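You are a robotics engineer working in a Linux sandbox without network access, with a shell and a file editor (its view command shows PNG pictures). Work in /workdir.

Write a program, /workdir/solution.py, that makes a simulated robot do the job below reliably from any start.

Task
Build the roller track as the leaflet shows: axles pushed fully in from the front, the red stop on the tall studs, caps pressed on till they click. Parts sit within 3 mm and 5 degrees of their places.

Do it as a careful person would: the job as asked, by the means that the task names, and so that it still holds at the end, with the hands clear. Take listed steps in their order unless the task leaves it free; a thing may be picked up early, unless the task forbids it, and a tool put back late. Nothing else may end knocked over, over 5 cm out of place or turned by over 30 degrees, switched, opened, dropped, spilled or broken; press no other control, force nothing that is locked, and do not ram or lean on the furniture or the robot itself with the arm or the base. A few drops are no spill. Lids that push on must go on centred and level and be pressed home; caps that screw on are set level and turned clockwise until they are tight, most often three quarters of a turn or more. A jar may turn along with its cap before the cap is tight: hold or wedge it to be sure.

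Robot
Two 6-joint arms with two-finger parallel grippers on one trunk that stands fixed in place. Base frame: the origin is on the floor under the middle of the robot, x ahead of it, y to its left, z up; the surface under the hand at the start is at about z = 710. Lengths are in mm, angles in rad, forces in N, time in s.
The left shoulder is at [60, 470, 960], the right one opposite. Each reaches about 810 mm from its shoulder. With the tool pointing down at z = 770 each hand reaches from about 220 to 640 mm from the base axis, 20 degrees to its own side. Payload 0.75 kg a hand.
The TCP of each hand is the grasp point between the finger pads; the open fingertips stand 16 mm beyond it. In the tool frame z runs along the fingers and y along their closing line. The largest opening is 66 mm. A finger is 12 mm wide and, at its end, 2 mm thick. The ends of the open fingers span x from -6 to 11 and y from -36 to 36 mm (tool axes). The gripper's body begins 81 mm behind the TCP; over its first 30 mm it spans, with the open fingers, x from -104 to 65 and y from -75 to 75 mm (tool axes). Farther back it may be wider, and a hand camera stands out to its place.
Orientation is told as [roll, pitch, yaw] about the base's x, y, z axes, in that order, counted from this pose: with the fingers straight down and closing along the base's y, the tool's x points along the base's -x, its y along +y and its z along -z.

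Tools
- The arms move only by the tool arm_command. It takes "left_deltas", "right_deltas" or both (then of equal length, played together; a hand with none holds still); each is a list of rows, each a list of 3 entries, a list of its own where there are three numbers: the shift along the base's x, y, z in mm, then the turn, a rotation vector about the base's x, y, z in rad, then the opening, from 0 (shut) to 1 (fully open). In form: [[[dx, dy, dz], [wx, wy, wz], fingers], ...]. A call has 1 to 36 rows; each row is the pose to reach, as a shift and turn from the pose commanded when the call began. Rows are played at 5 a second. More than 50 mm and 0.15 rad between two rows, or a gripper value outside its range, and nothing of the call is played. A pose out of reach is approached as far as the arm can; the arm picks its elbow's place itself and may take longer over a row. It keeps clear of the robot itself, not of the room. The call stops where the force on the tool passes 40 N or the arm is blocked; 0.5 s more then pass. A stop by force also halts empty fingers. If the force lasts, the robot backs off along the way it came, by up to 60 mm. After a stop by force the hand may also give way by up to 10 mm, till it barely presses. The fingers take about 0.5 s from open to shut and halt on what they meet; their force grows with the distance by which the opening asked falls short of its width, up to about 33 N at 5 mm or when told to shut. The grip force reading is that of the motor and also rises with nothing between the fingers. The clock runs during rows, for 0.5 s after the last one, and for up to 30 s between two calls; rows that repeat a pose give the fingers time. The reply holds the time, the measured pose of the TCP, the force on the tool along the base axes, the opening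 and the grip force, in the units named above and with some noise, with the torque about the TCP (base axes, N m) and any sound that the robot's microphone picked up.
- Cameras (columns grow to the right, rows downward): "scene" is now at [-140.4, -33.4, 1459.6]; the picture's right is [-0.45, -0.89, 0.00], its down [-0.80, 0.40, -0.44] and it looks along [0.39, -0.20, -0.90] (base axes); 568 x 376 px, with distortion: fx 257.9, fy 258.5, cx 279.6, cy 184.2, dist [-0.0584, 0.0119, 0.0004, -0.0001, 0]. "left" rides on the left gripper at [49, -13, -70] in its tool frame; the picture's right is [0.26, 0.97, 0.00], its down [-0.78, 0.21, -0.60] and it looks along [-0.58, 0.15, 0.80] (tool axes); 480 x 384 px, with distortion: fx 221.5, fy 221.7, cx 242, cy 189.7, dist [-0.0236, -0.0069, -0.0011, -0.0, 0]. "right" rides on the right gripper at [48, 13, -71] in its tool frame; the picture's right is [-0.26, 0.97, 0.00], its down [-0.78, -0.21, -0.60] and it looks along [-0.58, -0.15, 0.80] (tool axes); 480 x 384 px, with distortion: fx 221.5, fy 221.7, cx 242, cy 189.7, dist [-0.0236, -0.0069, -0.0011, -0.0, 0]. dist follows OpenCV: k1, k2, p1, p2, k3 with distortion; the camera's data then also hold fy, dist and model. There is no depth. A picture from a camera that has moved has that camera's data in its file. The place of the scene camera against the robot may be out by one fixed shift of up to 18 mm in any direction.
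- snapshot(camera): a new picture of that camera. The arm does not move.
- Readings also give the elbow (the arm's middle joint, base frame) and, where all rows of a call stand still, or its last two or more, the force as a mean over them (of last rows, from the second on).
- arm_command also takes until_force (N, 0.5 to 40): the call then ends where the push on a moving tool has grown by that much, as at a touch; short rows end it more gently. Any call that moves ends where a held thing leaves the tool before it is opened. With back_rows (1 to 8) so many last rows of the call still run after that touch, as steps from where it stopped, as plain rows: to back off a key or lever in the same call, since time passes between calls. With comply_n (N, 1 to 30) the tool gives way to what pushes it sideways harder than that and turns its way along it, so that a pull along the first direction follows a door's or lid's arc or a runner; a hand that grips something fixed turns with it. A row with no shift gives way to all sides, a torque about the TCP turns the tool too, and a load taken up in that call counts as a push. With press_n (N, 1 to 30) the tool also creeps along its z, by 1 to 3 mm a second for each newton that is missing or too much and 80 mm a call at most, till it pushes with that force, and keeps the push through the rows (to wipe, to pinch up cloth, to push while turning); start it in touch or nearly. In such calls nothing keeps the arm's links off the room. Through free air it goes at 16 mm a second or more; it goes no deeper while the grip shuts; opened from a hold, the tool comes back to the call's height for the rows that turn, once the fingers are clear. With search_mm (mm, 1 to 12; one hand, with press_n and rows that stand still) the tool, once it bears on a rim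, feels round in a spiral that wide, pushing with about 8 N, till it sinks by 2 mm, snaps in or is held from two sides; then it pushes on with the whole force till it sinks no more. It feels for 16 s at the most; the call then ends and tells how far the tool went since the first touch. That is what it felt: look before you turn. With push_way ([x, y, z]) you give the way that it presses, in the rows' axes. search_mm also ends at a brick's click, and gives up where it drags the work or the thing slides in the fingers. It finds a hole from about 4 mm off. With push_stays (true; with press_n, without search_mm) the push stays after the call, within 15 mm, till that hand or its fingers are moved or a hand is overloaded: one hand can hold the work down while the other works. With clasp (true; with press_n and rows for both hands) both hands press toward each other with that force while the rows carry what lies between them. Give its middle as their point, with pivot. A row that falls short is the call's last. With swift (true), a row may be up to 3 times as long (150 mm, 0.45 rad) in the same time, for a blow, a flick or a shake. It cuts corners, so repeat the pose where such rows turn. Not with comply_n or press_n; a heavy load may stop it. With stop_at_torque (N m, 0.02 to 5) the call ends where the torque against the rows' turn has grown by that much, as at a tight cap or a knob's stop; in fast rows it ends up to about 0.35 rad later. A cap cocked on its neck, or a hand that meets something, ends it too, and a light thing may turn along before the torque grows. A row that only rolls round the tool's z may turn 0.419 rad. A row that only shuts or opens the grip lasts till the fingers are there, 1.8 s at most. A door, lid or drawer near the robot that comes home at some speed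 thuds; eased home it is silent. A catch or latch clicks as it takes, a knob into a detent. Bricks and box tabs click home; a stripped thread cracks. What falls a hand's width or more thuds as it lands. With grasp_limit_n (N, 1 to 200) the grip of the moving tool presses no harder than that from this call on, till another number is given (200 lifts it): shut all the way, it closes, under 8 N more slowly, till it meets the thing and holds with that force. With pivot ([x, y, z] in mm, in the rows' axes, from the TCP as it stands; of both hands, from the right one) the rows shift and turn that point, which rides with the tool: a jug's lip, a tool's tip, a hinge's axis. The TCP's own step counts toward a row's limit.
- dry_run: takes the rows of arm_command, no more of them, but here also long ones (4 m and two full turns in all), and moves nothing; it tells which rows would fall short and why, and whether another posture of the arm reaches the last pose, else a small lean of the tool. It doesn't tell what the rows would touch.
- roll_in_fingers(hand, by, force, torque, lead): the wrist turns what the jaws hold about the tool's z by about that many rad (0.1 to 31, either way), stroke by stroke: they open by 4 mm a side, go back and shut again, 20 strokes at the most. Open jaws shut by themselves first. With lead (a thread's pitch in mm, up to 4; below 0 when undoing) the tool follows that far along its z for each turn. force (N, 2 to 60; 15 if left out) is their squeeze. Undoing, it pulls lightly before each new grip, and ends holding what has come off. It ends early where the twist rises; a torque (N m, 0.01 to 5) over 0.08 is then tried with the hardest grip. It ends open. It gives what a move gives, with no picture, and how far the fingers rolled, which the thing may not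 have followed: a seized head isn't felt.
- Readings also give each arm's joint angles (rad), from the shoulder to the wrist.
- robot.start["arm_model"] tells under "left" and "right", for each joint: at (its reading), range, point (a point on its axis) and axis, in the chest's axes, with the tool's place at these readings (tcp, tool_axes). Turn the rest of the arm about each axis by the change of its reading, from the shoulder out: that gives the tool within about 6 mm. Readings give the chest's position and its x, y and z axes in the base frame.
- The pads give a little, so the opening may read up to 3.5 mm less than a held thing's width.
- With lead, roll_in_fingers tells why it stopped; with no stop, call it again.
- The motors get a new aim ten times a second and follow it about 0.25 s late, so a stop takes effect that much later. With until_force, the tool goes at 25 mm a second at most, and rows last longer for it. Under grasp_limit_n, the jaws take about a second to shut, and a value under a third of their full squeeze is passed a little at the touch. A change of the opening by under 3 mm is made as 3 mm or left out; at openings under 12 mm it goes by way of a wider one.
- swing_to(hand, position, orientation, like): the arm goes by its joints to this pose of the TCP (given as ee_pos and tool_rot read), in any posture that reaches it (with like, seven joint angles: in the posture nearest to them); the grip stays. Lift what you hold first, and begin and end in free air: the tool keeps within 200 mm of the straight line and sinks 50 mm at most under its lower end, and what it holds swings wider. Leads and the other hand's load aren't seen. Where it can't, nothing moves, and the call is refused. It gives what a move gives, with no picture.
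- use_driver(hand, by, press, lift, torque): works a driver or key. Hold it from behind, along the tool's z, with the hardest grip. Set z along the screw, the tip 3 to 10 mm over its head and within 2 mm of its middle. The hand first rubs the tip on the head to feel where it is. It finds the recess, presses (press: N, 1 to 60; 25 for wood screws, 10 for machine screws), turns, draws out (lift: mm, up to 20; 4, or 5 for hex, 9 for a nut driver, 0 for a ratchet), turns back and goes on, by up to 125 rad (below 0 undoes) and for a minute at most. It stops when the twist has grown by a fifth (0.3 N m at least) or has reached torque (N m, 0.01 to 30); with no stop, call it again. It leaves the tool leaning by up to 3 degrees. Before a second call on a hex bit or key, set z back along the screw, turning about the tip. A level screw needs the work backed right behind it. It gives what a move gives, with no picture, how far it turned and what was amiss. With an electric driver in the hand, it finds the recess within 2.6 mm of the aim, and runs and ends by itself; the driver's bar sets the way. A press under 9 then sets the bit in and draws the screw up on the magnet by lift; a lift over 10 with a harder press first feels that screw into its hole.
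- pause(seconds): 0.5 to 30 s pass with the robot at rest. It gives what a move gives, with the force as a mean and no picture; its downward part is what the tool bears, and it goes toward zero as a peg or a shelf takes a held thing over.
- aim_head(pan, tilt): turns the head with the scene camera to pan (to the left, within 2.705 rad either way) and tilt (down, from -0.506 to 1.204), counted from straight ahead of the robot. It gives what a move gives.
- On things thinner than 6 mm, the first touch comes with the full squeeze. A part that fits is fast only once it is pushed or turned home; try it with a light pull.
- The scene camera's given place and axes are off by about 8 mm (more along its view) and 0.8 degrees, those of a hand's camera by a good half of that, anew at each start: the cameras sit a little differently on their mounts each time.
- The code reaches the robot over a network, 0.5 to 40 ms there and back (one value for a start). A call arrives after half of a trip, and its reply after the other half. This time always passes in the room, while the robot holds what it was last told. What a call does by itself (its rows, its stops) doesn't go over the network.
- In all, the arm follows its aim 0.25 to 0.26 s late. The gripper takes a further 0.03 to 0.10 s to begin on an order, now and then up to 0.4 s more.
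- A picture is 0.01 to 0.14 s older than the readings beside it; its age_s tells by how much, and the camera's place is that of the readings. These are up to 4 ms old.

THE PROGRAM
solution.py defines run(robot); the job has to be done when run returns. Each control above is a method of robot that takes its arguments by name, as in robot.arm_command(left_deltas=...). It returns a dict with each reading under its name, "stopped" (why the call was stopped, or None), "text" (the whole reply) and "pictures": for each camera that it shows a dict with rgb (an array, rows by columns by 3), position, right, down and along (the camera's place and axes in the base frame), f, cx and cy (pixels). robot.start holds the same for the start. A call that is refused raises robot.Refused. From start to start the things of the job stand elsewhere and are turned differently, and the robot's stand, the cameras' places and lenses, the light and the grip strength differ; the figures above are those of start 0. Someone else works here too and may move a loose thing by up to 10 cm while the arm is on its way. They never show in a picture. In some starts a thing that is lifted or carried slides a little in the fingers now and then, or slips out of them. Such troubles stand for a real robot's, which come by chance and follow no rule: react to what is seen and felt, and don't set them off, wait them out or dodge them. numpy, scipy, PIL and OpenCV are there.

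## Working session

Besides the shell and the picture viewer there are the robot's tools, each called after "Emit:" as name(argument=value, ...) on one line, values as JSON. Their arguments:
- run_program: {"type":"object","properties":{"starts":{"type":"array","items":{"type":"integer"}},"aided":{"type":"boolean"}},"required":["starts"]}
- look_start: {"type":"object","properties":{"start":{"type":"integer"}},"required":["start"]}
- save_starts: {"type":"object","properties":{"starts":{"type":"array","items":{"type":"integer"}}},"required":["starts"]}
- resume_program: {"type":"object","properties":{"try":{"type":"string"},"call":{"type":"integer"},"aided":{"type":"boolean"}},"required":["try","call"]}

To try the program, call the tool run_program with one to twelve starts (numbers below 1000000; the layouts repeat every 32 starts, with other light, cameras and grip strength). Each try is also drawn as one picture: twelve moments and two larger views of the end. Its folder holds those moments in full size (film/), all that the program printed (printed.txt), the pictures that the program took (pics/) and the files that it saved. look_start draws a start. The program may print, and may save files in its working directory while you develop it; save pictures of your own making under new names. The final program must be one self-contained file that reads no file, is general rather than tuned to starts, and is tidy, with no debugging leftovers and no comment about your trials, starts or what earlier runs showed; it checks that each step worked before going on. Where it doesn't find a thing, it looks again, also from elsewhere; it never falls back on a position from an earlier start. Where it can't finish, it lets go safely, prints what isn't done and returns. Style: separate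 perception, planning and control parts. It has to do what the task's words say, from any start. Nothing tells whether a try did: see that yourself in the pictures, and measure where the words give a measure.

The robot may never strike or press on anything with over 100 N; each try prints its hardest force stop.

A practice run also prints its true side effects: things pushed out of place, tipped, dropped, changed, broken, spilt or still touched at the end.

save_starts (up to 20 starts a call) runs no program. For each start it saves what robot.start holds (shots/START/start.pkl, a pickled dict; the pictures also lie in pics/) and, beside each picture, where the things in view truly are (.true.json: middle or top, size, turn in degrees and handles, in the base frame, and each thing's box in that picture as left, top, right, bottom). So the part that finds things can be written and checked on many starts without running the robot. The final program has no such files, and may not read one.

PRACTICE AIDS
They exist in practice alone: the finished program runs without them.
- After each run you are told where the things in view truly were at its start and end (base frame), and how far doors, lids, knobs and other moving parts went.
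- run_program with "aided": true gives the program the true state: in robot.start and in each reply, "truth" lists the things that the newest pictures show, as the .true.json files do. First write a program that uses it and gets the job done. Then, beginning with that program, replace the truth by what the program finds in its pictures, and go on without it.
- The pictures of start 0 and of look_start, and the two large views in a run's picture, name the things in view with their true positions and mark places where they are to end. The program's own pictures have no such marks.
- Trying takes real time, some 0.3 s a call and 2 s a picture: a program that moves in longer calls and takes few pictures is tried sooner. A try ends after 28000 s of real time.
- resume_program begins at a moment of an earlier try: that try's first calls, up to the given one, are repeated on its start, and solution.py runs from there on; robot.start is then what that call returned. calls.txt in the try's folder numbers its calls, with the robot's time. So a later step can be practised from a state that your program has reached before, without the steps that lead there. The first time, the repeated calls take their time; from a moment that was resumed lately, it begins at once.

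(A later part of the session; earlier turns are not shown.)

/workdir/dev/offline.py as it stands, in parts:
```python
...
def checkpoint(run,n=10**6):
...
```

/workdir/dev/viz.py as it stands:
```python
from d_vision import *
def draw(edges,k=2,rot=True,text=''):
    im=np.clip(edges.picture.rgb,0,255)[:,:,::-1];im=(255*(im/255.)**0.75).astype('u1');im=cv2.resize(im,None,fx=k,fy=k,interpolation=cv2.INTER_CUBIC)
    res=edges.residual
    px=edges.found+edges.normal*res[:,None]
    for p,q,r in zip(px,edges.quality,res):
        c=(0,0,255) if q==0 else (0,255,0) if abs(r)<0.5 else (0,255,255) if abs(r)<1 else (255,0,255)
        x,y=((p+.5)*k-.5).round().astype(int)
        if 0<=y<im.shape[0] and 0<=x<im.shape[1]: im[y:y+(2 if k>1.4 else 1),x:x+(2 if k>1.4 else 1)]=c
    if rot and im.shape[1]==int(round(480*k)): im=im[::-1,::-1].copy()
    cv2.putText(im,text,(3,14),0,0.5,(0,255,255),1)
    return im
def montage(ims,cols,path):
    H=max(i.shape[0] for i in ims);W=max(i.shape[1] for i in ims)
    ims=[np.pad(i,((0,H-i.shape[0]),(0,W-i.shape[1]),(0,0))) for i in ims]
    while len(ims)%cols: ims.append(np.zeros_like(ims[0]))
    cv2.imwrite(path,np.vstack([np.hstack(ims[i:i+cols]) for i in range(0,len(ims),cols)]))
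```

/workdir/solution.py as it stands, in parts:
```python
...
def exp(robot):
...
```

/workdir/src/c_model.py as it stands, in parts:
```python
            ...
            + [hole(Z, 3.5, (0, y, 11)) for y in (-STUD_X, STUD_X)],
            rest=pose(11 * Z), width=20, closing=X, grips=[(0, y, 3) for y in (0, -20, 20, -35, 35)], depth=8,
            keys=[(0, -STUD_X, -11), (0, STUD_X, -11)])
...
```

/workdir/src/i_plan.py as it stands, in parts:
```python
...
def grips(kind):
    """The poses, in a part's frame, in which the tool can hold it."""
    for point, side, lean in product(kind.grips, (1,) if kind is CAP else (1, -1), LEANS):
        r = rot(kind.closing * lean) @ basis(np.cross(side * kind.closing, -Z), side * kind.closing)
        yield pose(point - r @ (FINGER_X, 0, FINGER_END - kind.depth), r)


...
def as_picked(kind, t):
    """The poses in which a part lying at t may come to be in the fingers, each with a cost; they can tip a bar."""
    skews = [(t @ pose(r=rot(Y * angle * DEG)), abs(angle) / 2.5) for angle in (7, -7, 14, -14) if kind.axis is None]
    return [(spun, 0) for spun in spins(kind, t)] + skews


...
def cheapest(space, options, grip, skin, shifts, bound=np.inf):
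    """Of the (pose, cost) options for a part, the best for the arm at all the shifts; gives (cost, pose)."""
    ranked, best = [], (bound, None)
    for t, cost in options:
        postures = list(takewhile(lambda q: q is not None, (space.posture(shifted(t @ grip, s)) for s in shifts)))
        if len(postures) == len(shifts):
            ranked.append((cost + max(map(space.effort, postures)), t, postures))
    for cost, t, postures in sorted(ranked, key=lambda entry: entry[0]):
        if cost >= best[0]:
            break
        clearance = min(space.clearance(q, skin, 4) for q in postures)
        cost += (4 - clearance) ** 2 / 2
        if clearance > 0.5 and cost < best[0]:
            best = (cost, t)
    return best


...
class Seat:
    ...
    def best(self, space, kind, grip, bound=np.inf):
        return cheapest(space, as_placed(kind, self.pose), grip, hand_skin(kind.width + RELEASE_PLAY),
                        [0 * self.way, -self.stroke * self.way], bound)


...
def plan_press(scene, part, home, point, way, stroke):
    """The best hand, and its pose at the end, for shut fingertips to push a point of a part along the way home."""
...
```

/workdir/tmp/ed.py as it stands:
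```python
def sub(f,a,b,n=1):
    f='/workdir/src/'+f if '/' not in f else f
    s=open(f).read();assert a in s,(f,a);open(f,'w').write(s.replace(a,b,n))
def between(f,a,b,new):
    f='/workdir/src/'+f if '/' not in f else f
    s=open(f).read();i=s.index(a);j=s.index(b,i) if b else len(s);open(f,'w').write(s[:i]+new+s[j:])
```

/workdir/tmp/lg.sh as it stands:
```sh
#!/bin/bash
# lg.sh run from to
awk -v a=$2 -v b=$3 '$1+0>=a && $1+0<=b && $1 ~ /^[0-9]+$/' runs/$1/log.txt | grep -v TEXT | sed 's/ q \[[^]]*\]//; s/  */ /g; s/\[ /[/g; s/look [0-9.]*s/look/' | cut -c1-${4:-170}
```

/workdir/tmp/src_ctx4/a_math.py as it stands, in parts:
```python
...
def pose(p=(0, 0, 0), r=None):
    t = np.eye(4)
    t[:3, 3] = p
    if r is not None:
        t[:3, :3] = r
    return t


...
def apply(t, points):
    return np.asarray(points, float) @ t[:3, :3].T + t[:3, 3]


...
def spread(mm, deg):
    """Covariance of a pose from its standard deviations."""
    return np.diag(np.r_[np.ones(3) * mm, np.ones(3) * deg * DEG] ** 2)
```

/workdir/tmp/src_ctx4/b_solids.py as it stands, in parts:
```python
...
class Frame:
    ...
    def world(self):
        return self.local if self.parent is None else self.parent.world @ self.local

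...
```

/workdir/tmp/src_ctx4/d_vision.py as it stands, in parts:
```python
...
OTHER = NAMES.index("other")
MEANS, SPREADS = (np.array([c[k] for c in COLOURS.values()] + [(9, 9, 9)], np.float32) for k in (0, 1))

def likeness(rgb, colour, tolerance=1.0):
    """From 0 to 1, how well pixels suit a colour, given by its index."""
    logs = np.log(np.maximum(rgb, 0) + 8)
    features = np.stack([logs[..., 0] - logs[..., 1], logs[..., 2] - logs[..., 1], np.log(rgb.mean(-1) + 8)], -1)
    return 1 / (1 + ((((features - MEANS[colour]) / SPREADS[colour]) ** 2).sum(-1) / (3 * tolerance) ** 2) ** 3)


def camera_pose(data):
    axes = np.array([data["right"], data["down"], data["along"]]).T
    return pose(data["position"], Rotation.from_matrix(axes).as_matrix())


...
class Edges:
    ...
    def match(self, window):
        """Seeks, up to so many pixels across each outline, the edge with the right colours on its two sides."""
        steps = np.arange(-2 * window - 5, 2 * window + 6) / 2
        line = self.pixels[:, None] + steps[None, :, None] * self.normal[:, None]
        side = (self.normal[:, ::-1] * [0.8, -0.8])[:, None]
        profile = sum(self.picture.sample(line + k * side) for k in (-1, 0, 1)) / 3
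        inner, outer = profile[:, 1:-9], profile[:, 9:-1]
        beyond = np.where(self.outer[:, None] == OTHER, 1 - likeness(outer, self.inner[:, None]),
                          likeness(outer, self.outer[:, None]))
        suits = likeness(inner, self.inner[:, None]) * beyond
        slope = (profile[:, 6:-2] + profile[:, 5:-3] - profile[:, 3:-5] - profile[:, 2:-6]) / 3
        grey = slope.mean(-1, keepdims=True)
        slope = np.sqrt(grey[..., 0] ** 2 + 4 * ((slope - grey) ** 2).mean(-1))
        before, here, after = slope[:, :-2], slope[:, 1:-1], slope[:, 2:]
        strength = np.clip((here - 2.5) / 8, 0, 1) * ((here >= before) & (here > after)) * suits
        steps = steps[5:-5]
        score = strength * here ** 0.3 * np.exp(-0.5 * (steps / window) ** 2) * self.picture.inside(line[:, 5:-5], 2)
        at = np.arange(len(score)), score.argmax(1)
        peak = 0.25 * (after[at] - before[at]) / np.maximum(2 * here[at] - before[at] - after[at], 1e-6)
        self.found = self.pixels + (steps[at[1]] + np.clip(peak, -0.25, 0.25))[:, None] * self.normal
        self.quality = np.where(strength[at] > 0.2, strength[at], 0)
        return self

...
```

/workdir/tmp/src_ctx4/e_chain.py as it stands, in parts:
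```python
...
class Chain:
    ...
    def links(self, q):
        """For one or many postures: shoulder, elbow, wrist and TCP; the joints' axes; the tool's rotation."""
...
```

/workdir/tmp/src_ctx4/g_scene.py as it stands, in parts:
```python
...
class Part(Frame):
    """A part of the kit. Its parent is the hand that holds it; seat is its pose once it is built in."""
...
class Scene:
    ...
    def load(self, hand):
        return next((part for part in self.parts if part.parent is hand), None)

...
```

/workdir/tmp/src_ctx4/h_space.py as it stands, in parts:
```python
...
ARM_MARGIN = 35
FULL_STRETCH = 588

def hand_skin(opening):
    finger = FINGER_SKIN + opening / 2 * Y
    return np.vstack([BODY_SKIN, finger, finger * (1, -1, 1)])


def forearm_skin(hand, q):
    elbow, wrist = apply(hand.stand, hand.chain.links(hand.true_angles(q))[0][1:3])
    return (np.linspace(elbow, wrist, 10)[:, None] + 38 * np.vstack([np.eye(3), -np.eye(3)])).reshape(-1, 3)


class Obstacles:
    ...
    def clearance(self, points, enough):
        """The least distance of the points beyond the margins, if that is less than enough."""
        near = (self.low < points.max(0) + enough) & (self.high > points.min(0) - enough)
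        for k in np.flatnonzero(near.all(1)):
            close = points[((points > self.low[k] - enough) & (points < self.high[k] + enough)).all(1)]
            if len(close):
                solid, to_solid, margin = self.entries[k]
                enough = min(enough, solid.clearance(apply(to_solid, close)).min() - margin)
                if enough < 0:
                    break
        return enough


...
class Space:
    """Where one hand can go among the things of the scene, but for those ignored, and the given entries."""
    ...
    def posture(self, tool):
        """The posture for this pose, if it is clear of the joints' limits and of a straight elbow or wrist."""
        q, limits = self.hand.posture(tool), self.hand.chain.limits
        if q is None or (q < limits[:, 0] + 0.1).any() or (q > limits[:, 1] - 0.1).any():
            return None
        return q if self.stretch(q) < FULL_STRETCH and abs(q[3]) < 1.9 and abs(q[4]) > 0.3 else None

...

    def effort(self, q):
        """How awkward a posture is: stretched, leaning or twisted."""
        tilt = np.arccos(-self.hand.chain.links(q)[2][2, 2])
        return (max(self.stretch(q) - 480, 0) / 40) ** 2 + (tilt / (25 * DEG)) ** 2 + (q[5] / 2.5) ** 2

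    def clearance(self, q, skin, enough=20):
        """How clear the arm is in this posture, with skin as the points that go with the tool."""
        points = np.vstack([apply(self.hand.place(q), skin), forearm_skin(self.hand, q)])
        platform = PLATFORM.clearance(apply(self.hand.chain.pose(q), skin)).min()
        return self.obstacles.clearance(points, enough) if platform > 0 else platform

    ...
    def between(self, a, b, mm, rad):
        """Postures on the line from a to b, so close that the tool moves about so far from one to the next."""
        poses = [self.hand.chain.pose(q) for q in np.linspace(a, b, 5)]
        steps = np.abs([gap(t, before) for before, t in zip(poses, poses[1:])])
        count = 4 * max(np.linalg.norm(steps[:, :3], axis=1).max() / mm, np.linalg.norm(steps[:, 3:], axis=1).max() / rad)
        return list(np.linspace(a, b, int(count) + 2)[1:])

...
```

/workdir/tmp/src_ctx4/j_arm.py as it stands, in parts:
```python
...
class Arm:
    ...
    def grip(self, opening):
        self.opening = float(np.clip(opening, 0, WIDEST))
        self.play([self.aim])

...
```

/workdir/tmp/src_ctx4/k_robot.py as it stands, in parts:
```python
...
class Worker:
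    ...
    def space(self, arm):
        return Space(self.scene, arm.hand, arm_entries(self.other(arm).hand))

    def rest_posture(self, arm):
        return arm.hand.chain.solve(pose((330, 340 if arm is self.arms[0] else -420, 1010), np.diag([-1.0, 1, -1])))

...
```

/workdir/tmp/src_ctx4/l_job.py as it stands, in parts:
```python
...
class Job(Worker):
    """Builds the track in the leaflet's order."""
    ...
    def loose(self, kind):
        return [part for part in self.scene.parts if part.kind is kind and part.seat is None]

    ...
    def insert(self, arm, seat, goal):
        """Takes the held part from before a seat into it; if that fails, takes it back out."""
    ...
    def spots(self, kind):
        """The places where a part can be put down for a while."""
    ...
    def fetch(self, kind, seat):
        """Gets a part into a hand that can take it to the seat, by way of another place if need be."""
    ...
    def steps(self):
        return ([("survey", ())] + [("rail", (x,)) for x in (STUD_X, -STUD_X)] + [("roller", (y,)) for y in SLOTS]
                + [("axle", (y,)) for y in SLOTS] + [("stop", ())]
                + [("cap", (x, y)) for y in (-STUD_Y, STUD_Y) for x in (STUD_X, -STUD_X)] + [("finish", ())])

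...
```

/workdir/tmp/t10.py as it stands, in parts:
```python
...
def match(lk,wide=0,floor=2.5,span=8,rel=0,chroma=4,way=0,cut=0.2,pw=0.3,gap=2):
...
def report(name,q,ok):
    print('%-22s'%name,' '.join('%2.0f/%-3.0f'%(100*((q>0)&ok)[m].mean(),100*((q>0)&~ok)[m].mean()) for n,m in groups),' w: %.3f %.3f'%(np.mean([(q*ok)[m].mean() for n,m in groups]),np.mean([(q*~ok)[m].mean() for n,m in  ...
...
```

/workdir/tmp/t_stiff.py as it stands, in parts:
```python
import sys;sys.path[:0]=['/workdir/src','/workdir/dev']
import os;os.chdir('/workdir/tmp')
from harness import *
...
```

```bash
cd /workdir; ls runs | tr '\n' ' '; ls runs/021_start53 runs/021_start53/film 2>/dev/null | head -30
```

```text
002_start1 004_start0 005_start1 005_start10 005_start12 005_start5 006_start12 006_start3 007_start12 008_start12 008_start18 009_start12 010_start12 011_start0 011_start12 012_start12 013_start0 013_start10 013_start12 013_start2 014_start12 015_start12 016_start12 017_start12 018_start12 019_start12 020_start1 020_start10 020_start11 020_start14 020_start19 020_start2 020_start21 020_start3 020_start4 020_start5 020_start6 020_start7 021_start14 021_start21 021_start46 021_start53 022_start14 022_start21 022_start46 runs/021_start53:
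calls.pkl
calls.txt
film
film.png
fit
log.txt
looks.pkl
pics
printed.txt
solution.py
start.pkl

runs/021_start53/film:
00_0s.png
01_25s.png
02_49s.png
03_67s.png
04_89s.png
05_119s.png
06_151s.png
07_189s.png
08_237s.png
09_279s.png
10_343s.png
11_420s.png
```

```bash
cd /workdir; cat > tmp/lay.py <<'E'
import json,numpy as np
for n in range(32):
    d=json.load(open('shots/%d/pics/000_scene.true.json'%n))['things']
    a=np.array([t['centre'] for t in d if 'axle' in t['name']]);c=np.r_[a[:,0].min()+114,a[:,1].max()+214.5,0]
    f=lambda w:' '.join('(%d,%d,%d)'%(t['centre'][0]-c[0],t['centre'][1]-c[1],(t['yaw'])%180-90) for t in d if w in t['name'])
    print(n,c[:2].astype(int),'rails',f('rail'),'stop',f('stop'),'caps',' '.join('(%d,%d)'%(t['centre'][0]-c[0],t['centre'][1]-c[1]) for t in d if 'cap' in t['name']))
print(set(t['name'] for t in d))
E
python3 tmp/lay.py
```

```text
0 [ 468 -255] rails (-160,0,0) (-112,0,0) stop (103,0,0) caps (81,320)
1 [ 418 -104] rails (-159,0,0) (-111,0,0) stop (104,0,0) caps (81,319)
2 [ 418 -255] rails (-160,0,0) (-112,0,0) stop (103,0,0) caps (74,336)
3 [ 518 -205] rails (-160,0,0) (-112,0,0) stop (103,0,0) caps (81,320)
4 [ 468 -255] rails (-160,0,0) (-112,0,0) stop (96,-12,10) caps (81,320)
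5 [ 468 -105] rails (-160,0,0) (-112,0,0) stop (94,-14,2) caps (72,308)
6 [ 468 -105] rails (-184,-26,-1) (-112,0,0) stop (103,0,0) caps (81,320)
7 [ 468 -204] rails (-159,0,0) (-111,0,0) stop (104,0,0) caps (65,335)
8 [ 468 -255] rails (-160,0,0) (-112,0,0) stop (103,0,0) caps (81,320)
9 [ 518 -155] rails (-160,0,0) (-112,0,0) stop (103,0,0) caps (81,320)
10 [468 -55] rails (-160,0,0) (-112,0,0) stop (103,0,0) caps (81,320)
11 [ 468 -104] rails (-159,0,0) (-111,0,0) stop (104,0,0) caps (81,319)
12 [ 468 -155] rails (-160,0,0) (-112,0,0) stop (103,0,0) caps (81,320)
13 [ 518 -205] rails (-160,0,0) (-112,0,0) stop (103,0,0) caps (81,320)
14 [ 418 -205] rails (-160,0,0) (-100,-23,4) stop (103,0,0) caps (81,320)
15 [ 468 -204] rails (-159,0,0) (-111,0,0) stop (104,0,0) caps (64,324)
16 [ 468 -154] rails (-159,0,0) (-111,0,0) stop (104,0,0) caps (81,319)
17 [ 418 -154] rails (-159,0,0) (-111,0,0) stop (104,0,0) caps (65,308)
18 [ 468 -155] rails (-160,0,0) (-112,0,0) stop (103,0,0) caps (81,320)
19 [ 518 -104] rails (-159,0,0) (-201,82,1) stop (104,0,0) caps (63,334)
20 [ 468 -105] rails (-165,-27,-3) (-112,0,0) stop (103,0,0) caps (73,339)
21 [ 518 -155] rails (-160,0,0) (-198,213,-2) stop (103,0,0) caps (81,320)
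22 [ 468 -105] rails (-160,0,0) (-112,0,0) stop (103,0,0) caps (81,320)
23 [ 418 -155] rails (-160,0,0) (-112,0,0) stop (103,0,0) caps (81,320)
24 [ 468 -154] rails (-159,0,0) (-111,0,0) stop (104,0,0) caps (81,319)
25 [ 468 -205] rails (-160,0,0) (-112,0,0) stop (103,0,0) caps (81,320)
26 [ 468 -105] rails (-160,0,0) (-112,0,0) stop (103,0,0) caps (81,320)
27 [ 418 -155] rails (-160,0,0) (-112,0,0) stop (103,0,0) caps (81,320)
28 [ 468 -155] rails (-160,0,0) (-112,0,0) stop (103,0,0) caps (81,320)
29 [ 468 -204] rails (-159,0,0) (-111,0,0) stop (104,0,0) caps (81,319)
30 [ 468 -155] rails (-160,0,0) (-112,0,0) stop (103,0,0) caps (81,320)
31 [ 468 -205] rails (-160,0,0) (-112,0,0) stop (103,0,0) caps (81,320)
{'red end stop', 'yellow stud cap', 'blue side rail', 'headed axle', 'orange roller'}
```

View /workdir/runs/021_start53/film/00_0s.png

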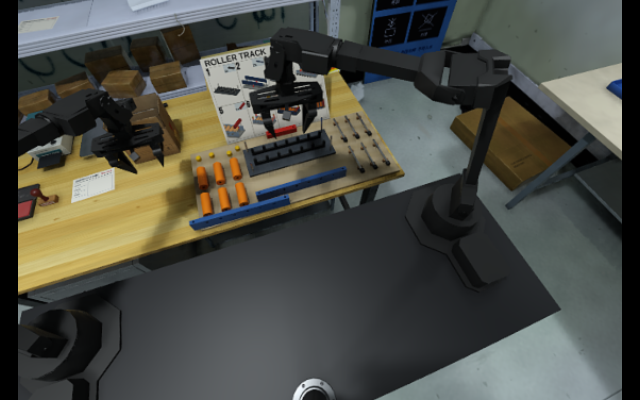

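```bash
cd /workdir; cat > dev/bench.py <<'E'
"""Scene from the truth of a layout, for planning tests."""
from offline import *
class Still:
    def __init__(s,n): s.start=pickle.load(open('/workdir/shots/%d/start.pkl'%n,'rb'))
def layout(n,seed=None):
    d=json.load(open('/workdir/shots/%d/pics/000_scene.true.json'%n))['things']
    a=np.array([t['centre'] for t in d if 'axle' in t['name']]);c=np.r_[a[:,0].min()+114,a[:,1].max()+214.5,722]
    job=Job(Still(n));s=job.scene
    for arm in job.arms:
        h=arm.hand;h.base=inv(pose(c))
        if seed is not None: h.errors=np.random.default_rng(seed+len(h.side)).multivariate_normal(h.errors,np.where(np.arange(27)[:,None]<6,0.05,0.7)*h.prior)
        h.set(job.rest_posture(arm),66)
    for t in d:
        for k in (RAIL,STOP):
            if k.name in t['name']: s.parts.append(Part(k,pose((np.array(t['centre'])-c)*(1,1,0),rot(Z*(t['yaw']%180-90)*DEG))@k.rest,spread(1,1)))
    s.parts+=[Part(ROLLER,t,spread(1,1)) for t in RUNNERS]+[Part(AXLE,t,spread(1,1)) for t in SADDLES]
    s.parts+=[Part(CAP,pose((81,y,8.5)),spread(1,1)) for y in (170,220,270,320)]
    return job,c
def describe(tr):
    if not tr.hand: return '--'
    z=tr.grip[:3,2];tool=tr.picked@tr.grip
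    return '%s%.0f'%(tr.hand.side[0],tr.cost)
E
python3 - <<'E'
import sys;sys.path.insert(0,'/workdir/dev')
from offline import *
j=checkpoint('020_start1',100)
for p in j.scene.parts:
    if p.kind in (CAP,STOP): print(p.kind.name,p.world[:3,3])
E
grep -h "TROUBLE\|direct\|relay\|=== step" runs/020_start19/log.txt | head -20;  grep -h "TROUBLE\|direct\|relay\|=== step" runs/020_start21/log.txt | head -20
```

```text
stop [103.3   0.1  10.6]
cap [ 79.8 224.6   8.4]
cap [ 73.3 260.1   8.5]
cap [ 80.  321.    8.8]
cap [ 66.5 190.5   8.2]
   0    0.0 === step 0 survey []
  22   38.8 === step 1 rail [48]
  22   38.8 direct 10.5322814042047 right
  70   85.6 === step 2 rail [-48]
  70   85.6 direct 3.810644137857233 right
 110  127.3 === step 3 roller [-105.]
 110  127.3 direct 13.95344927490284 right
 146  163.7 === step 4 roller [-63.]
 146  163.7 direct 40 None
 146  163.7 relay 0.4422862134691492 left [-129.5  200.    15. ]
 205  233.9 === step 5 roller [-21.]
 205  233.9 direct 40 None
 205  233.9 relay 1.04799664822173 left [-129.5  200.    15. ]
 268  311.5 === step 6 roller [21.]
 268  311.5 direct 40 None
 268  311.5 relay 1.3140610434495272 left [-129.5  200.    15. ]
 306  362.6 TROUBLE 0 there is no place to put the roller down
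 306  362.6 TROUBLE 1 there is no place to put the roller down
 306  362.6 TROUBLE 2 there is no place to put the roller down
 306  362.6 TROUBLE 3 there is no place to put the roller down
   0    0.0 === step 0 survey []
  22   36.7 === step 1 rail [48]
  22   36.7 direct 8.312416677069436 right
  65   78.4 TROUBLE 0 the rail slipped out of the fingers
  69   87.3 direct 40 None
  69   87.3 TROUBLE 1 no rail can be brought to its place
  69   87.3 direct 40 None
  69   87.3 TROUBLE 2 no rail can be brought to its place
  69   87.3 direct 40 None
  69   87.3 TROUBLE 3 no rail can be brought to its place
  69   87.3 direct 40 None
  69   87.3 TROUBLE 4 no rail can be brought to its place
  69   87.3 direct 40 None
  69   87.3 TROUBLE 5 no rail can be brought to its place
  69   87.3 direct 40 None
  69   87.3 TROUBLE 6 no rail can be brought to its place
  69   87.3 direct 40 None
  69   87.3 TROUBLE 7 no rail can be brought to its place
    say('=== step',k,name,np.array(a));w.persist(getattr(w,name),*a)
```

```bash
cd /workdir; sed -i 's/for y in (170,220,270,320)\]/for y in (190,225,260,320)]/' dev/bench.py; cat > tmp/b1.py <<'E'
import sys;sys.path.insert(0,'/workdir/dev')
from bench import *
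import l_job,i_plan
l_job.print=lambda *a:None
def run(n,seed=None):
    job,c=layout(n,seed);s=job.scene;out=[];t0=time.process_time()
    def pick(part,tr):
        out.append(describe(tr));job.cur=part;return None
    def put_down(arm,spots): job.cur.local=spots[0].pose;out[-1]+='>'
    def place(kind,seat):
        job.fetch(kind,seat);job.cur.local=job.cur.seat=seat.pose;return job.cur
    def poise(part,home,point,way):
        hand,tool=plan_press(s,part,home,point,way,22);out[-1]+='' if hand else '!';part.local=home;raise StopIteration
    job.pick,job.put_down,job.place,job.poise=pick,put_down,place,poise
    for name,a in job.steps()[1:-1]:
        try: getattr(job,name)(*a)
        except StopIteration: pass
        except Trouble: out.append(name.upper())
    print(n,c[:2].astype(int),' '.join(out).replace('> ','>'),'%.0fs'%(time.process_time()-t0),flush=True)
for n in map(int,sys.argv[1:]): run(n)
E
(python3 tmp/b1.py 0 1 2 14 17 3 9 21 > tmp/o1.txt 2>&1 &  python3 tmp/b1.py 19 10 5 6 20 11 12 7 4 > tmp/o2.txt 2>&1; wait); cat tmp/o1.txt tmp/o2.txt
```

```text
/workdir/src/h_space.py:69: RuntimeWarning: invalid value encountered in arccos
  tilt = np.arccos(-self.hand.chain.links(q)[2][2, 2])
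0 [ 468 -255] r2 r2 r0 r3 r6 r6 r8 r15 r1 r0 r0 r0 r0 r0 r3 r7 r8 r10 l11 13s
1 [ 418 -104] r3 r5 r6 l3>r2 l10 l6 l3 l3 r2 r2 r4 r5 r7 r11 r5 l2>r0 l2>r0 l3 l3 35s
2 [ 418 -255] r2 r5 r0 r2 r3 r4 r5 r9 r3 r4 r4 r4 r4 r4 r0 r4 r5 r7 l8 17s
14 [ 418 -205] r2 r5 r1 r4 r7 r8 r9 l6 r4 r4 r4 r4 r4 r4 r1 r6 r9 l9 l4 18s
17 [ 418 -154] r2 r4 r3 r7 r12 l11 l7 l4 r2 r4 r4 r4 r4 r6 r3 l2>r0 l3>r0 l6 l4 35s
3 [ 518 -205] r6 r2 r3 r8 l2>r4 l4>r5 l6>r6 l12>r8 r0 r0 r0 r0 r0 r1 r14 l9>r1 l11>r0 CAP CAP 53s
9 [ 518 -155] r8 r3 r7 l1>r8 l1>r9 l2>r10 l3>r12 l15 r1 r0 r0 r0 r1 r2 STOP l6>r1 l8>r1 l13 CAP 58s
21 [ 518 -155] r8 r4 r7 l1>r8 l1>r9 l2>r10 l3>r12 l15 r1 r0 r0 r0 r1 r2 STOP l6>r1 l8>r1 l13 CAP 57s
/workdir/src/h_space.py:69: RuntimeWarning: invalid value encountered in arccos
  tilt = np.arccos(-self.hand.chain.links(q)[2][2, 2])
19 [ 518 -104] r11 r4 r15 l5>r9 l5>r10 l5>r13 l11 l10 r1 r0 r0 r1 r3 r5 STOP l5>r1 l6>r1 l9 l8 49s
10 [468 -55] r9 r3 l5>r2 l5>r5 l9 l5 l3 l3 r1 r0 r0 r1 r4 r7 STOP l1>r1 l2>r1 l3 l3 42s
5 [ 468 -105] r6 r2 r9 l3>r4 l3>r5 l11 l6 l7 r1 r0 r0 r0 r1 r4 STOP l1>r2 l4>r0 l6 l5 59s
6 [ 468 -105] r6 r2 r9 l3>r4 l3>r5 l11 l6 l7 r1 r0 r0 r0 r1 r2 r14 l2>r2 l4>r0 l6 l5 42s
20 [ 468 -105] r6 r2 r9 l3>r4 l3>r5 l11 l6 l7 r1 r0 r0 r0 r3 r4 r14 l1>r2 l4>r0 l6 l5 42s
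11 [ 468 -104] r6 r2 r9 l3>r4 l3>r6 l11 l6 l7 r1 r0 r0 r0 r1 r2 r11 l1>r2 l4>r0 l6 l5 41s
12 [ 468 -155] r4 r2 r4 r10 l1>r6 l1>r7 l11 l10 r1 r0 r0 r0 r0 r2 r7 l4>r1 l5>r1 l9 l7 38s
7 [ 468 -204] r3 r2 r2 r5 r11 r12 r13 l9 r1 r0 r0 r0 r0 r0 r5 l6>r0 l8>r0 l13 l12 28s
4 [ 468 -255] r2 r2 r0 r3 r6 r6 r8 r15 r1 r0 r0 r0 r0 r0 r2 r7 r8 r10 l11 13s
```

```bash
cd /workdir; cp -r src tmp/src_ctx5; cat > tmp/e1.py <<'E'
from ed import *
sub('h_space.py','FULL_STRETCH = 588','FULL_STRETCH = 603')
sub('h_space.py','abs(q[4]) > 0.3 else None','abs(q[4]) > 0.15 else None')
between('h_space.py','    def effort(self, q):','    def clearance(self, q, skin','''    def effort(self, q):
        """How awkward a posture is: stretched, leaning, twisted, or with a nearly straight wrist."""
        tilt, stretch = np.arccos(np.clip(-self.hand.chain.links(q)[2][2, 2], -1, 1)), self.stretch(q)
        terms = [(stretch - 480) / 40, (stretch - 585) / 3, tilt / (25 * DEG), abs(q[5]) / 2.5, (0.4 - abs(q[4])) * 16]
        return (np.maximum(terms, 0) ** 2).sum()

''')
sub('i_plan.py','''        cost += (4 - clearance) ** 2 / 2
        if clearance > 0.5 and cost < best[0]:''','''        cost += (4 - clearance) ** 2 / 2 + 25 * max(1 - clearance, 0)
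        if clearance > -2 and cost < best[0]:''')
sub('h_space.py','''                if enough < 0:
                    break''','''                if enough < -2:
                    break''')
sub('i_plan.py','for angle in (7, -7, 14, -14)','for angle in (4, -4, 8, -8, 14, -14)')
sub('c_model.py','(0, -20, 20, -35, 35)','(0, -20, 20, -35, 35, -48, 48)')
E
PYTHONPATH=$PYTHONPATH:tmp python3 tmp/e1.py; (python3 tmp/b1.py  3 9 21 2 > tmp/o1.txt 2>&1 &  python3 tmp/b1.py 19 10 5 7 > tmp/o2.txt 2>&1; wait); cat tmp/o1.txt tmp/o2.txt
```

```text
3 [ 518 -205] r6 r2 r3 r8 l2>r4 l4>r5 l6>r6 l12>r8 r0 r0 r0 r0 r0 r1 r9 l10>r1 l12>r0 CAP CAP 53s
9 [ 518 -155] r8 r3 r7 l1>r8 l1>r9 l2>r10 l3>r12 l15 r1 r0 r0 r0 r1 r2 r37 l6>r1 l9>r1 l15 l20 67s
21 [ 518 -155] r8 r4 r7 l1>r8 l1>r9 l2>r10 l3>r12 l15 r1 r0 r0 r0 r1 r2 r37 l6>r1 l9>r1 l15 l20 68s
2 [ 418 -255] r2 r3 r0 r2 r3 r4 r5 r9 r3 r4 r4 r4 r4 r4 r0 r4 r5 r7 l8 17s
19 [ 518 -104] r11 r4 l5>r6 l5>r9 l5>r10 l6>r13 l11 l10 r1 r0 r0 r1 r3 r5 STOP l5>r1 l6>r1 l9 l8 62s
10 [468 -55] r9 r3 l5>r2 l5>r5 l9 l5 l3 l3 r1 r0 r0 r1 r3 r7 r10 l1>r1 l2>r1 l3 l3 31s
5 [ 468 -105] r6 r2 r9 l3>r4 l3>r5 l11 l6 l7 r1 r0 r0 r1 r1 r4 r38 l1>r2 l4>r0 l6 l5 74s
7 [ 468 -204] r3 r2 r2 r5 r11 r13 l2>r4 l16 r1 r0 r0 r1 r2 r2 r4 l6>r0 l9>r0 l14 l13 36s
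```

```bash
cd /workdir; cat >> dev/bench.py <<'E'
def build(job,upto):
    s=job.scene
    todo=[(RAIL,pose((x,0,33))) for x in (48,-48)]+[(ROLLER,pose((0,y,41.7))) for y in SLOTS]+[(AXLE,pose((-3.6,y,42))) for y in SLOTS]+[(STOP,pose((0,-STUD_Y,65),rot(Z*np.pi/2)))]
    for k,t in todo[:upto]: p=job.loose(k)[-1];p.local=p.seat=t
def nearest(space,q,skin):
    pts=np.vstack([apply(space.hand.place(q),skin),forearm_skin(space.hand,q)]);best=(99,)
    for solid,to,m in space.obstacles.entries:
        c=solid.clearance(apply(to,pts))-m;k=c.argmin()
        if c[k]<best[0]: best=(round(c[k],1),solid.colour,apply(inv(space.hand.place(q)),pts[k]).round(),pts[k].round())
    return best
E
cat > tmp/b2.py <<'E'
import sys;sys.path.insert(0,'/workdir/dev')
from bench import *
def table(job,part,n=6):
    s=job.scene;rows=[];k=part.kind
    skin=np.vstack([hand_skin(k.width+REACH_PLAY),hand_skin(k.width)])
    for h in s.hands:
        sp=Space(s,h,(),[part])
        for g in grips(k):
            for t,c in as_picked(k,part.world):
                q=h.posture(t@g)
                if q is not None and sp.stretch(q)<603 and abs(q[5])<3:
                    cl=sp.clearance(q,skin,4)
                    rows.append((c+sp.effort(q)+(4-cl)**2/2,h.side,(t@g)[:3,2].round(2).tolist(),g[:3,3].round(),round(sp.stretch(q)),q[3:].round(2).tolist(),sp,q))
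    for r in sorted(rows,key=lambda r:r[0])[:n]: print('%.1f'%r[0],*r[1:6],*nearest(r[6],r[7],skin))
job,c=layout(3);build(job,15);caps=job.loose(CAP);job.scene.parts.remove(caps[2]);job.scene.parts.remove(caps[3])
for p in caps[:2]: print(p.world[:3,3]);table(job,p,4)
for n in (19,9,5):
  for b in (14,0):
    job,c=layout(n);build(job,b);print(n,b);table(job,job.loose(STOP)[0],3)
E
python3 tmp/b2.py
```

```text
[ 81.  190.    8.5]
28.6 left [0.35, -0.61, -0.71] [-5.  0. 11.] 593 [0.54, 0.55, -0.76] -0.6 yellow [16. 20. -9.] [ 86. 220.  15.]
30.5 right [0.54, 0.45, -0.71] [-5.  0. 11.] 564 [-0.01, 0.27, 0.01] -6.8 orange [  70.  -15. -102.] [-7. 97. 42.]
31.6 left [0.35, -0.61, -0.71] [10.  0.  6.] 589 [0.58, 0.52, 2.34] -2.1 yellow [-11. -20. -11.] [ 86. 223.  15.]
33.4 left [0.66, -0.24, -0.71] [10.  0.  6.] 593 [-0.62, 0.59, -2.25] -1.2 yellow [ -3. -25.  -1.] [ 77. 218.  13.]
[ 81.  225.    8.5]
9.8 left [0.66, -0.24, -0.71] [-5.  0. 11.] 572 [-0.73, 0.47, 0.99] 2.5 board [ 8. 17. 16.] [ 87. 241.   2.]
9.8 left [0.35, -0.61, -0.71] [-5.  0. 11.] 572 [0.73, 0.47, -0.99] 2.5 board [  8. -17.  16.] [ 66. 216.   2.]
9.9 left [0.66, -0.24, -0.71] [10.  0.  6.] 568 [-0.77, 0.45, -2.11] 2.5 board [ -1. -17.  16.] [ 87. 241.   2.]
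10.0 left [0.35, -0.61, -0.71] [10.  0.  6.] 568 [0.77, 0.45, 2.1] 2.5 board [ -1. -17.  16.] [ 96. 233.   2.]
19 14
15.8 right [0.13, 0.42, -0.9] [  0. -48.  12.] 585 [0.42, 0.98, -1.38] 1.1 blue [ 18.  41. -50.] [ 56. -86.  54.]
19.2 right [0.13, 0.42, -0.9] [  0. -55.   9.] 583 [0.43, 0.97, 1.74] 0.0 blue [ 19. -43. -36.] [ 55. -53.  54.]
20.9 right [0.13, 0.42, -0.9] [  0. -42.   9.] 588 [0.41, 0.99, 1.78] 0.0 blue [ 19. -42. -36.] [ 55. -40.  54.]
19 0
12.9 right [0.13, 0.42, -0.9] [  0. -55.   9.] 583 [0.43, 0.97, 1.74] 2.2 board [ -1. -18.  16.] [ 87. -50.   2.]
13.0 right [0.13, 0.42, -0.9] [  0. -48.  12.] 585 [0.42, 0.98, -1.38] 2.2 board [ 8. 18. 16.] [ 87. -50.   2.]
14.6 right [0.13, 0.42, -0.9] [  0. -42.   9.] 588 [0.41, 0.99, 1.78] 2.2 board [ -1. -18.  16.] [ 87. -37.   2.]
9 14
9.7 right [0.06, 0.42, -0.9] [  0. -48.  12.] 578 [0.46, 1.04, -1.47] 2.8 other [ 36. -79. -77.] [ 177. -113.   83.]
9.9 right [0.07, 0.26, -0.96] [  0. -53.  10.] 586 [0.24, 1.12, 1.84] 3.4 blue [-10. -41. -41.] [ 58. -73.  55.]
11.7 right [0.07, 0.26, -0.96] [  0. -47.  12.] 588 [0.24, 1.14, -1.29] 2.7 blue [ 19.  43. -36.] [ 58. -74.  49.]
9 0
9.7 right [0.06, 0.42, -0.9] [  0. -48.  12.] 578 [0.46, 1.04, -1.47] 2.8 other [ 36. -79. -77.] [ 177. -113.   83.]
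9.7 right [0.07, 0.26, -0.96] [  0. -53.  10.] 586 [0.24, 1.12, 1.84] 3.8 board [ -1. -18.  16.] [ 85. -50.   4.]
10.2 right [0.06, 0.42, -0.9] [  0. -35.  12.] 582 [0.45, 1.05, -1.43] 2.8 other [ 36. -79. -77.] [ 177. -100.   83.]
5 14
13.0 right [-0.01, 0.26, -0.97] [  0. -53.  10.] 562 [0.28, 1.05, 1.86] 0.0 blue [-10. -42. -35.] [ 55. -88.  53.]
15.0 right [0.0, 0.0, -1.0] [  0. -44.  11.] 589 [0.0, 1.31, -1.06] 0.7 blue [ 18.  41. -31.] [ 56. -78.  53.]
15.1 right [-0.01, 0.42, -0.91] [  0. -42.   9.] 555 [0.49, 0.98, 1.69] -0.5 blue [  0. -42. -35.] [ 54. -72.  51.]
5 0
5.1 right [-0.01, 0.26, -0.97] [  0. -47.  12.] 565 [0.27, 1.06, -1.27] 5.0 board [  8. -18.  16.] [114. -65.   5.]
5.1 right [-0.01, 0.26, -0.97] [  0. -53.  10.] 562 [0.28, 1.05, 1.86] 5.0 board [-1. 18. 16.] [114. -65.   5.]
5.3 right [0.05, 0.42, -0.9] [  0. -55.   9.] 538 [0.51, 0.86, 1.61] 3.4 board [ -1. -18.  16.] [ 78. -64.   3.]
```

```bash
cd /workdir; cat > tmp/e1.py <<'E'
from ed import *
between('d_vision.py','def likeness(','def camera_pose','''def likeness(rgb, colour, tolerance=1.0, shade=False):
    """From 0 to 1, how well pixels suit a colour, given by its index. In the shade a colour is darker and duller."""
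    logs, light = np.log(np.maximum(rgb, 0) + 8), np.log(rgb.mean(-1, keepdims=True) + 8)
    means, spreads = MEANS[colour], SPREADS[colour]
    vivid, grain, dark = (np.clip((light - 2.1) / 1.5, 0, 1), 2.9 * np.exp(-light), 2.2) if shade else (1, 0, 1)
    hue = (logs[..., ::2] - logs[..., 1:2] - vivid * means[..., :2]) ** 2 / (spreads[..., :2] ** 2 + grain ** 2)
    light = (light[..., 0] - means[..., 2]) / spreads[..., 2]
    return 1 / (1 + ((hue.sum(-1) + np.maximum(light, -light / dark) ** 2) / (3 * tolerance) ** 2) ** 3)


''')
between('d_vision.py','        beyond = np.where(self.outer','        slope = (profile','''        own, other = self.inner[:, None], self.outer[:, None]
        beyond = likeness(outer, np.where(other == OTHER, own, other), shade=True)
        suits = likeness(inner, own, shade=True) * np.where(other == OTHER, 1 - beyond, beyond)
''')
sub('d_vision.py','+ 4 * ((slope - grey)','+ 7 * ((slope - grey)')
E
PYTHONPATH=$PYTHONPATH:tmp python3 tmp/e1.py; cat > tmp/t11.py <<'E'
import sys;sys.path[:0]=['/workdir/dev','/workdir/tmp']
from t10 import *
print(' '*22,' '.join('%-6s'%n for n,m in groups))
report('old',*match(d_vision.likeness))
report('new',*match(lambda a,b:d_vision.likeness(a,b,shade=True),chroma=7))
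E
python3 tmp/t11.py; cat dev/viz.py | head -40
```

```text
                       board  plate  black  finger hole   steel  blue   orange yellow blue   orange black  steel  yellow
old                    87/9   55/17  72/10  77/7   80/11  63/34  76/6   75/3   86/1   79/8   54/2   56/11  54/39  38/2    w: 0.536 0.088
new                    84/10  75/19  77/12  80/8   82/13  62/34  83/7   90/5   95/2   85/9   76/6   59/12  54/38  73/7    w: 0.639 0.102
from d_vision import *
def draw(edges,k=2,rot=True,text=''):
    im=np.clip(edges.picture.rgb,0,255)[:,:,::-1];im=(255*(im/255.)**0.75).astype('u1');im=cv2.resize(im,None,fx=k,fy=k,interpolation=cv2.INTER_CUBIC)
    res=edges.residual
    px=edges.found+edges.normal*res[:,None]
    for p,q,r in zip(px,edges.quality,res):
        c=(0,0,255) if q==0 else (0,255,0) if abs(r)<0.5 else (0,255,255) if abs(r)<1 else (255,0,255)
        x,y=((p+.5)*k-.5).round().astype(int)
        if 0<=y<im.shape[0] and 0<=x<im.shape[1]: im[y:y+(2 if k>1.4 else 1),x:x+(2 if k>1.4 else 1)]=c
    if rot and im.shape[1]==int(round(480*k)): im=im[::-1,::-1].copy()
    cv2.putText(im,text,(3,14),0,0.5,(0,255,255),1)
    return im
def montage(ims,cols,path):
    H=max(i.shape[0] for i in ims);W=max(i.shape[1] for i in ims)
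    ims=[np.pad(i,((0,H-i.shape[0]),(0,W-i.shape[1]),(0,0))) for i in ims]
    while len(ims)%cols: ims.append(np.zeros_like(ims[0]))
    cv2.imwrite(path,np.vstack([np.hstack(ims[i:i+cols]) for i in range(0,len(ims),cols)]))
```

```bash
cd /workdir; grep -h " pushed \| home " runs/020_start*/log.txt runs/021_start*/log.txt | sed 's/  */ /g; s/\[ /[/g' | awk '{ $1="";$2=""; printf "%s%s",$0,(NR%3?" |":"\n")}' | cut -c1-150 | head -24; grep -h TROUBLE runs/02[01]_start*/log.txt | cut -c13- | sed 's/TROUBLE [0-9]//' | cut -c1-70 | sort | uniq -c | sort -rn
```

```text
  pushed [-2.3 -0. -0.6] [4.6 2.8 -1.6] |  pushed [-1.7 0.6 -1.6] [7.6 4.9 -2.4] |  home 34/0.76 [2. -0.7 -0.2]
  pushed [-2.7 0.3 0.1] [5.4 4.6 -2.1] |  pushed [-2.5 -0. -1.9] [7.5 4.9 -3.7] |  home 37/0.65 [1.5 -0. -0.2]
  pushed [-3.2 -0.7 -1.1] [4.3 4.8 -1.7] |  pushed [-2.9 0.9 -1.9] [8.4 5.1 -1.6] |  home 30/0.90 [0.9 0. -0.2]
  pushed [-2.8 -0.4 -1.5] [5.2 5.7 -1.6] |  pushed [-2.9 0.4 -2.5] [6.5 6.5 -1.7] |  home 42/0.71 [1.9 -0.4 -0.5]
  pushed [-3.3 0.5 -1.3] [4.8 3.9 -1.7] |  pushed [-2.1 0.9 -1.2] [7.9 3.9 -1.8] |  home 32/0.75 [1. 0.1 -0.2]
  pushed [-2.5 1.2 -0.1] [5.2 4.1 -1.2] |  pushed [-1.7 2. -0.5] [7. 4.3 -2.3] |  home 37/0.84 [2.1 0.2 -0.3]
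  pushed [-2.3 1.3 0.4] [5.7 6.3 -2.5] |  pushed [-2.2 2.1 0.5] [6. 5.3 -2.9] |  home 55/0.80 [0.4 0. -0.2]
  pushed [-2.5 0.5 -0.2] [7.1 5.4 -2.9] |  pushed [-2.7 1.7 -0.1] [8.6 6.8 -3.4] |  home 52/0.87 [0.2 -0.2 -0.2]
  pushed [-2.7 -0.2 1. ] [5. -7.4 -2.9] |  pushed [-2.5 -1.1 1.2] [8.7 -7.7 -3.6] |  home 41/0.34 [-0.5 -0.2 0.1]
  pushed [-2.9 -0.3 0.4] [4.9 -6.4 -2.3] |  pushed [-2.4 -1.8 0.5] [8.9 -9.1 -3.7] |  home 31/0.74 [1.2 -0.1 -0.4]
  pushed [-1.6 1.2 0.2] [5.8 4. -2.2] |  pushed [-1.5 0.6 -1.6] [9.1 3.7 -2.6] |  home 32/0.91 [2.3 -0.2 -0.3]
  pushed [-2.4 0.8 -1.2] [5.6 2. -1.5] |  pushed [-1.8 0.2 -2.3] [10.3 2.3 -2.9] |  home 39/0.03 [0. -0. 0.]
  pushed [-3.3 0.7 -0.6] [3.6 2.5 -1.1] |  pushed [-1.3 1.4 -0.2] [7.5 2.5 -2.2] |  home 49/0.06 [0. -0. 0.]
  pushed [-3.1 0. -0.8] [4.9 2.1 -0.9] |  pushed [-2.1 0.1 -1.3] [7.7 0.7 -2.5] |  home 49/0.76 [0.1 0.1 -0.3]
  pushed [-2.9 -0.1 0.3] [6.9 3.7 -3.4] |  pushed [-2.1 0.7 0.7] [8.8 4. -4.6] |  home 39/0.64 [0.6 -0.3 -0.5]
  pushed [-1.9 0.6 0.3] [6.8 3.5 -1.7] |  pushed [-1.4 0.9 0.5] [10.3 5.7 -5.5] |  home 53/0.57 [0.4 0.2 -0.3]
  pushed [-2.6 -0.4 -2.5] [4.8 4.2 -2. ] |  pushed [-2.6 0.3 -2.9] [9. 4.8 -2.3] |  home 52/0.58 [0.3 0.1 -0.4]
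  pushed [-3.4 0.6 -1.5] [7.4 4. -1.4] |  pushed [-3.2 1.2 -2.3] [10.2 3.7 -3.7] |  home 35/0.83 [2. 0.6 -0.9]
  pushed [-4.3 0.7 -0.3] [6.7 4.9 -2.2] |  pushed [-3.7 1.6 -0.8] [10.9 5.7 -4.2] |  home 40/0.90 [1.7 0.2 -0.6]
  pushed [-4.8 1.6 -1.2] [7.5 5. -1.6] |  pushed [-4.5 3. -2.6] [12. 5.9 -2.9] |  home 49/0.92 [1.3 0.6 -0.7]
  pushed [-4.9 1.6 -0.7] [7.8 5.9 -2.2] |  pushed [-4.8 2.8 -2.4] [8.9 6.6 -3. ] |  home 30/0.80 [0.1 -0.4 -0.1]
  pushed [-3.7 1. -0.2] [7.5 5.8 -2.8] |  pushed [-3.9 1.8 -0.8] [11.4 5.9 -3. ] |  home 30/0.80 [1. -0.6 -0.2]
  pushed [-2.9 0.6 -0.9] [4.7 4.5 -1.1] |  pushed [-2.5 2.1 -2. ] [7.4 2.9 -2.6] |  home 38/0.97 [1.1 -0.1 -0.3]
  pushed [-3. 0.5 -1.6] [5. 5.1 -2. ] |  pushed [-2. 1.8 -2. ] [6.1 3.5 -1.6] |  home 59/0.69 [0.3 0.1 0. ]
     16  there is no place to put the roller down
     16  the right camera did not find the kit
     16  no stop can be brought to its place
     11  no rail can be brought to its place
      9  the roller would not go down
      9  the axle needs another grip
      4 TROUBLE no clear way was found
      3  there is no place to put the axle down
      3  the rail slipped out of the fingers
      2  the rail is no longer where it was
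      2  the axle slipped out of the fingers
      2  the axle did not stay in its place
      1 TROUBLE there is no place to put the cap down
      1 TROUBLE the right arm was stopped: stopped in row 2 (right hand): the 
      1 TROUBLE the cap is no longer where it was
      1  the right arm was stopped: stopped in row 20 (right hand): the force 
      1  the axle would not go all the way in
```

```bash
cd /workdir; grep -n "TROUBLE\|STOPPED" runs/020_start*/log.txt runs/021_start*/log.txt | grep -i "axle\|go down\|cap" | cut -c6-130 | awk -F'[: ]+' '!s[$1 $7 $8 $9]++' | head -20; tmp/lg.sh 020_start19 283 306 | tail -12
```

```text
020_start1/log.txt:767: 656  714.5 TROUBLE 0 the axle needs another grip
020_start1/log.txt:898: 778  830.0 TROUBLE 3 the axle did not stay in its place
020_start1/log.txt:916: 790  839.4 TROUBLE 4 the axle slipped out of the fingers
020_start10/log.txt:835: 722  749.1 TROUBLE 0 the axle needs another grip
020_start11/log.txt:621: 513  540.4 TROUBLE 0 the axle did not stay in its place
020_start11/log.txt:639: 525  550.7 TROUBLE 1 the axle slipped out of the fingers
020_start11/log.txt:712: 581  629.8 TROUBLE 2 the axle needs another grip
020_start11/log.txt:878: 708  784.2 TROUBLE 5 there is no place to put the axle down
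020_start3/log.txt:261: 188  209.1 TROUBLE 0 the roller would not go down
020_start4/log.txt:401: 300  342.1 TROUBLE 0 the roller would not go down
020_start5/log.txt:770: 654  716.8 TROUBLE 0 the axle would not go all the way in
021_start53/log.txt:210: 149  159.6 TROUBLE there is no place to put the cap down
021_start53/log.txt:283: 215  218.7 TROUBLE the cap is no longer where it was
 305 362.6 move r 3 miss [-0.6 -1.2 -0.8 -0.4 0.1 0.1] F [5.0, 11.0, -3.6] w 28.0
 306 362.6 look kit 363/0.82 r [0.2 0.5 -0.6 0. -0.1 -0. ] roller [2.1 -0.1 -3. -0.5 -0.4 0.4] 158/0.75
 306 362.6 TROUBLE 0 there is no place to put the roller down
 306 362.6 TROUBLE 1 there is no place to put the roller down
 306 362.6 TROUBLE 2 there is no place to put the roller down
 306 362.6 TROUBLE 3 there is no place to put the roller down
 306 362.6 TROUBLE 4 there is no place to put the roller down
 306 362.6 TROUBLE 5 there is no place to put the roller down
 306 362.6 TROUBLE 6 there is no place to put the roller down
 306 362.6 TROUBLE 7 there is no place to put the roller down
 306 362.6 Traceback (most recent call last):
 306 362.6 end cpu 75 ['VmHWM:\t 361564 kB\n']
```

```bash
cd /workdir; tmp/lg.sh 020_start10 712 722 200 | tail -9; echo; tmp/lg.sh 020_start1 646 656 200| tail -7; echo;  tmp/lg.sh 020_start11 503 513 200 | tail -9
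```

```text
 714 743.7 keys [-1.1 -0.1 4.3 -1.1 -0. 4.2]
 715 744.8 move r 1 miss [0.7 -0.2 0.8 0.2 -0.1 -0.1] F [-4.8, -1.8, 1.5] w 14.4
 717 744.8 look kit 683/0.73 l [0.1 -0.3 1. -0.1 -0. -0. ] r [-0. 0.3 -0.2 -0. 0. 0. ] axle [0.1 -0.1 -0.2 0. -0.1 0.1] 197/0.67
 717 744.8 keys [0.5 -0.2 1.6 0.5 -0. 1.4]
 717 744.8 keys [0.5 -0.2 1.6 0.5 -0. 1.4]
 719 747.7 move r 4 miss [1.9 -0.4 1.4 0. -0.2 -0. ] F [-0.4, -0.8, -2.8] w 23.4
 722 749.1 look kit 752/0.79 l [0. 0.2 -0.8 0. 0. 0. ] r [-0. 0.1 -0.1 -0. 0.1 -0. ]
 722 749.1 TROUBLE 0 the axle needs another grip
 722 749.1 direct 1.9137918005486485 right

 651 710.2 look kit 1067/0.72 l [-0.1 0.1 0.1 -0. -0. 0. ] r [0.5 0. -0.1 -0.1 -0. -0. ] axle [0. -0.2 -0.1 0.1 -0.1 0.2] 189/0.54
 651 710.2 keys [0.6 -0.6 1.3 0.6 -0.3 1.2]
 651 710.2 keys [0.6 -0.6 1.3 0.6 -0.3 1.2]
 653 713.0 move r 4 miss [0. -0.5 -0.5 -0.1 -0. -0.1] F [-1.7, -1.3, -3.9] w 23.3
 656 714.5 look kit 1168/0.74 l [0. -0. -0.2 0. -0. -0. ] r [-0.7 -0. -0.4 -0.2 -0.1 -0.1]
 656 714.5 TROUBLE 0 the axle needs another grip
 656 714.5 direct 6.873258548623806 right

 506 536.2 move r 1 miss [-1.6 -1.4 -0.8 -0.1 0.3 0.3] F [-6.4, -3.5, 0.5] w 14.6
 508 536.2 look kit 1130/0.62 l [0.1 -0. -0. -0. -0. 0. ] r [-0.3 0.4 -0.3 0. 0.1 0. ] axle [-0. -0. -0. 0. 0. 0.] 23/0.17
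 508 536.2 keys [-2. -0.4 -1.8 -2. -0.7 -1.4]
 510 539.3 move r 4 miss [1.2 -2. 0.4 0.1 -0.1 0.1] F [-0.7, 0.3, -3.3] w 22.6
 513 540.4 look kit 1560/0.65 l [0. -0. 0.1 -0. 0. 0. ] r [-0. -0. 0.1 -0. 0.1 -0. ]
 513 540.4 keys [-1.6 1.4 -4.4 -1.5 0.4 -3.1]
 513 540.4 placed axle 45/0.62 1.6 4.7
 513 540.4 TROUBLE 0 the axle did not stay in its place
 513 540.4 direct 0.22880239054502827 right
```

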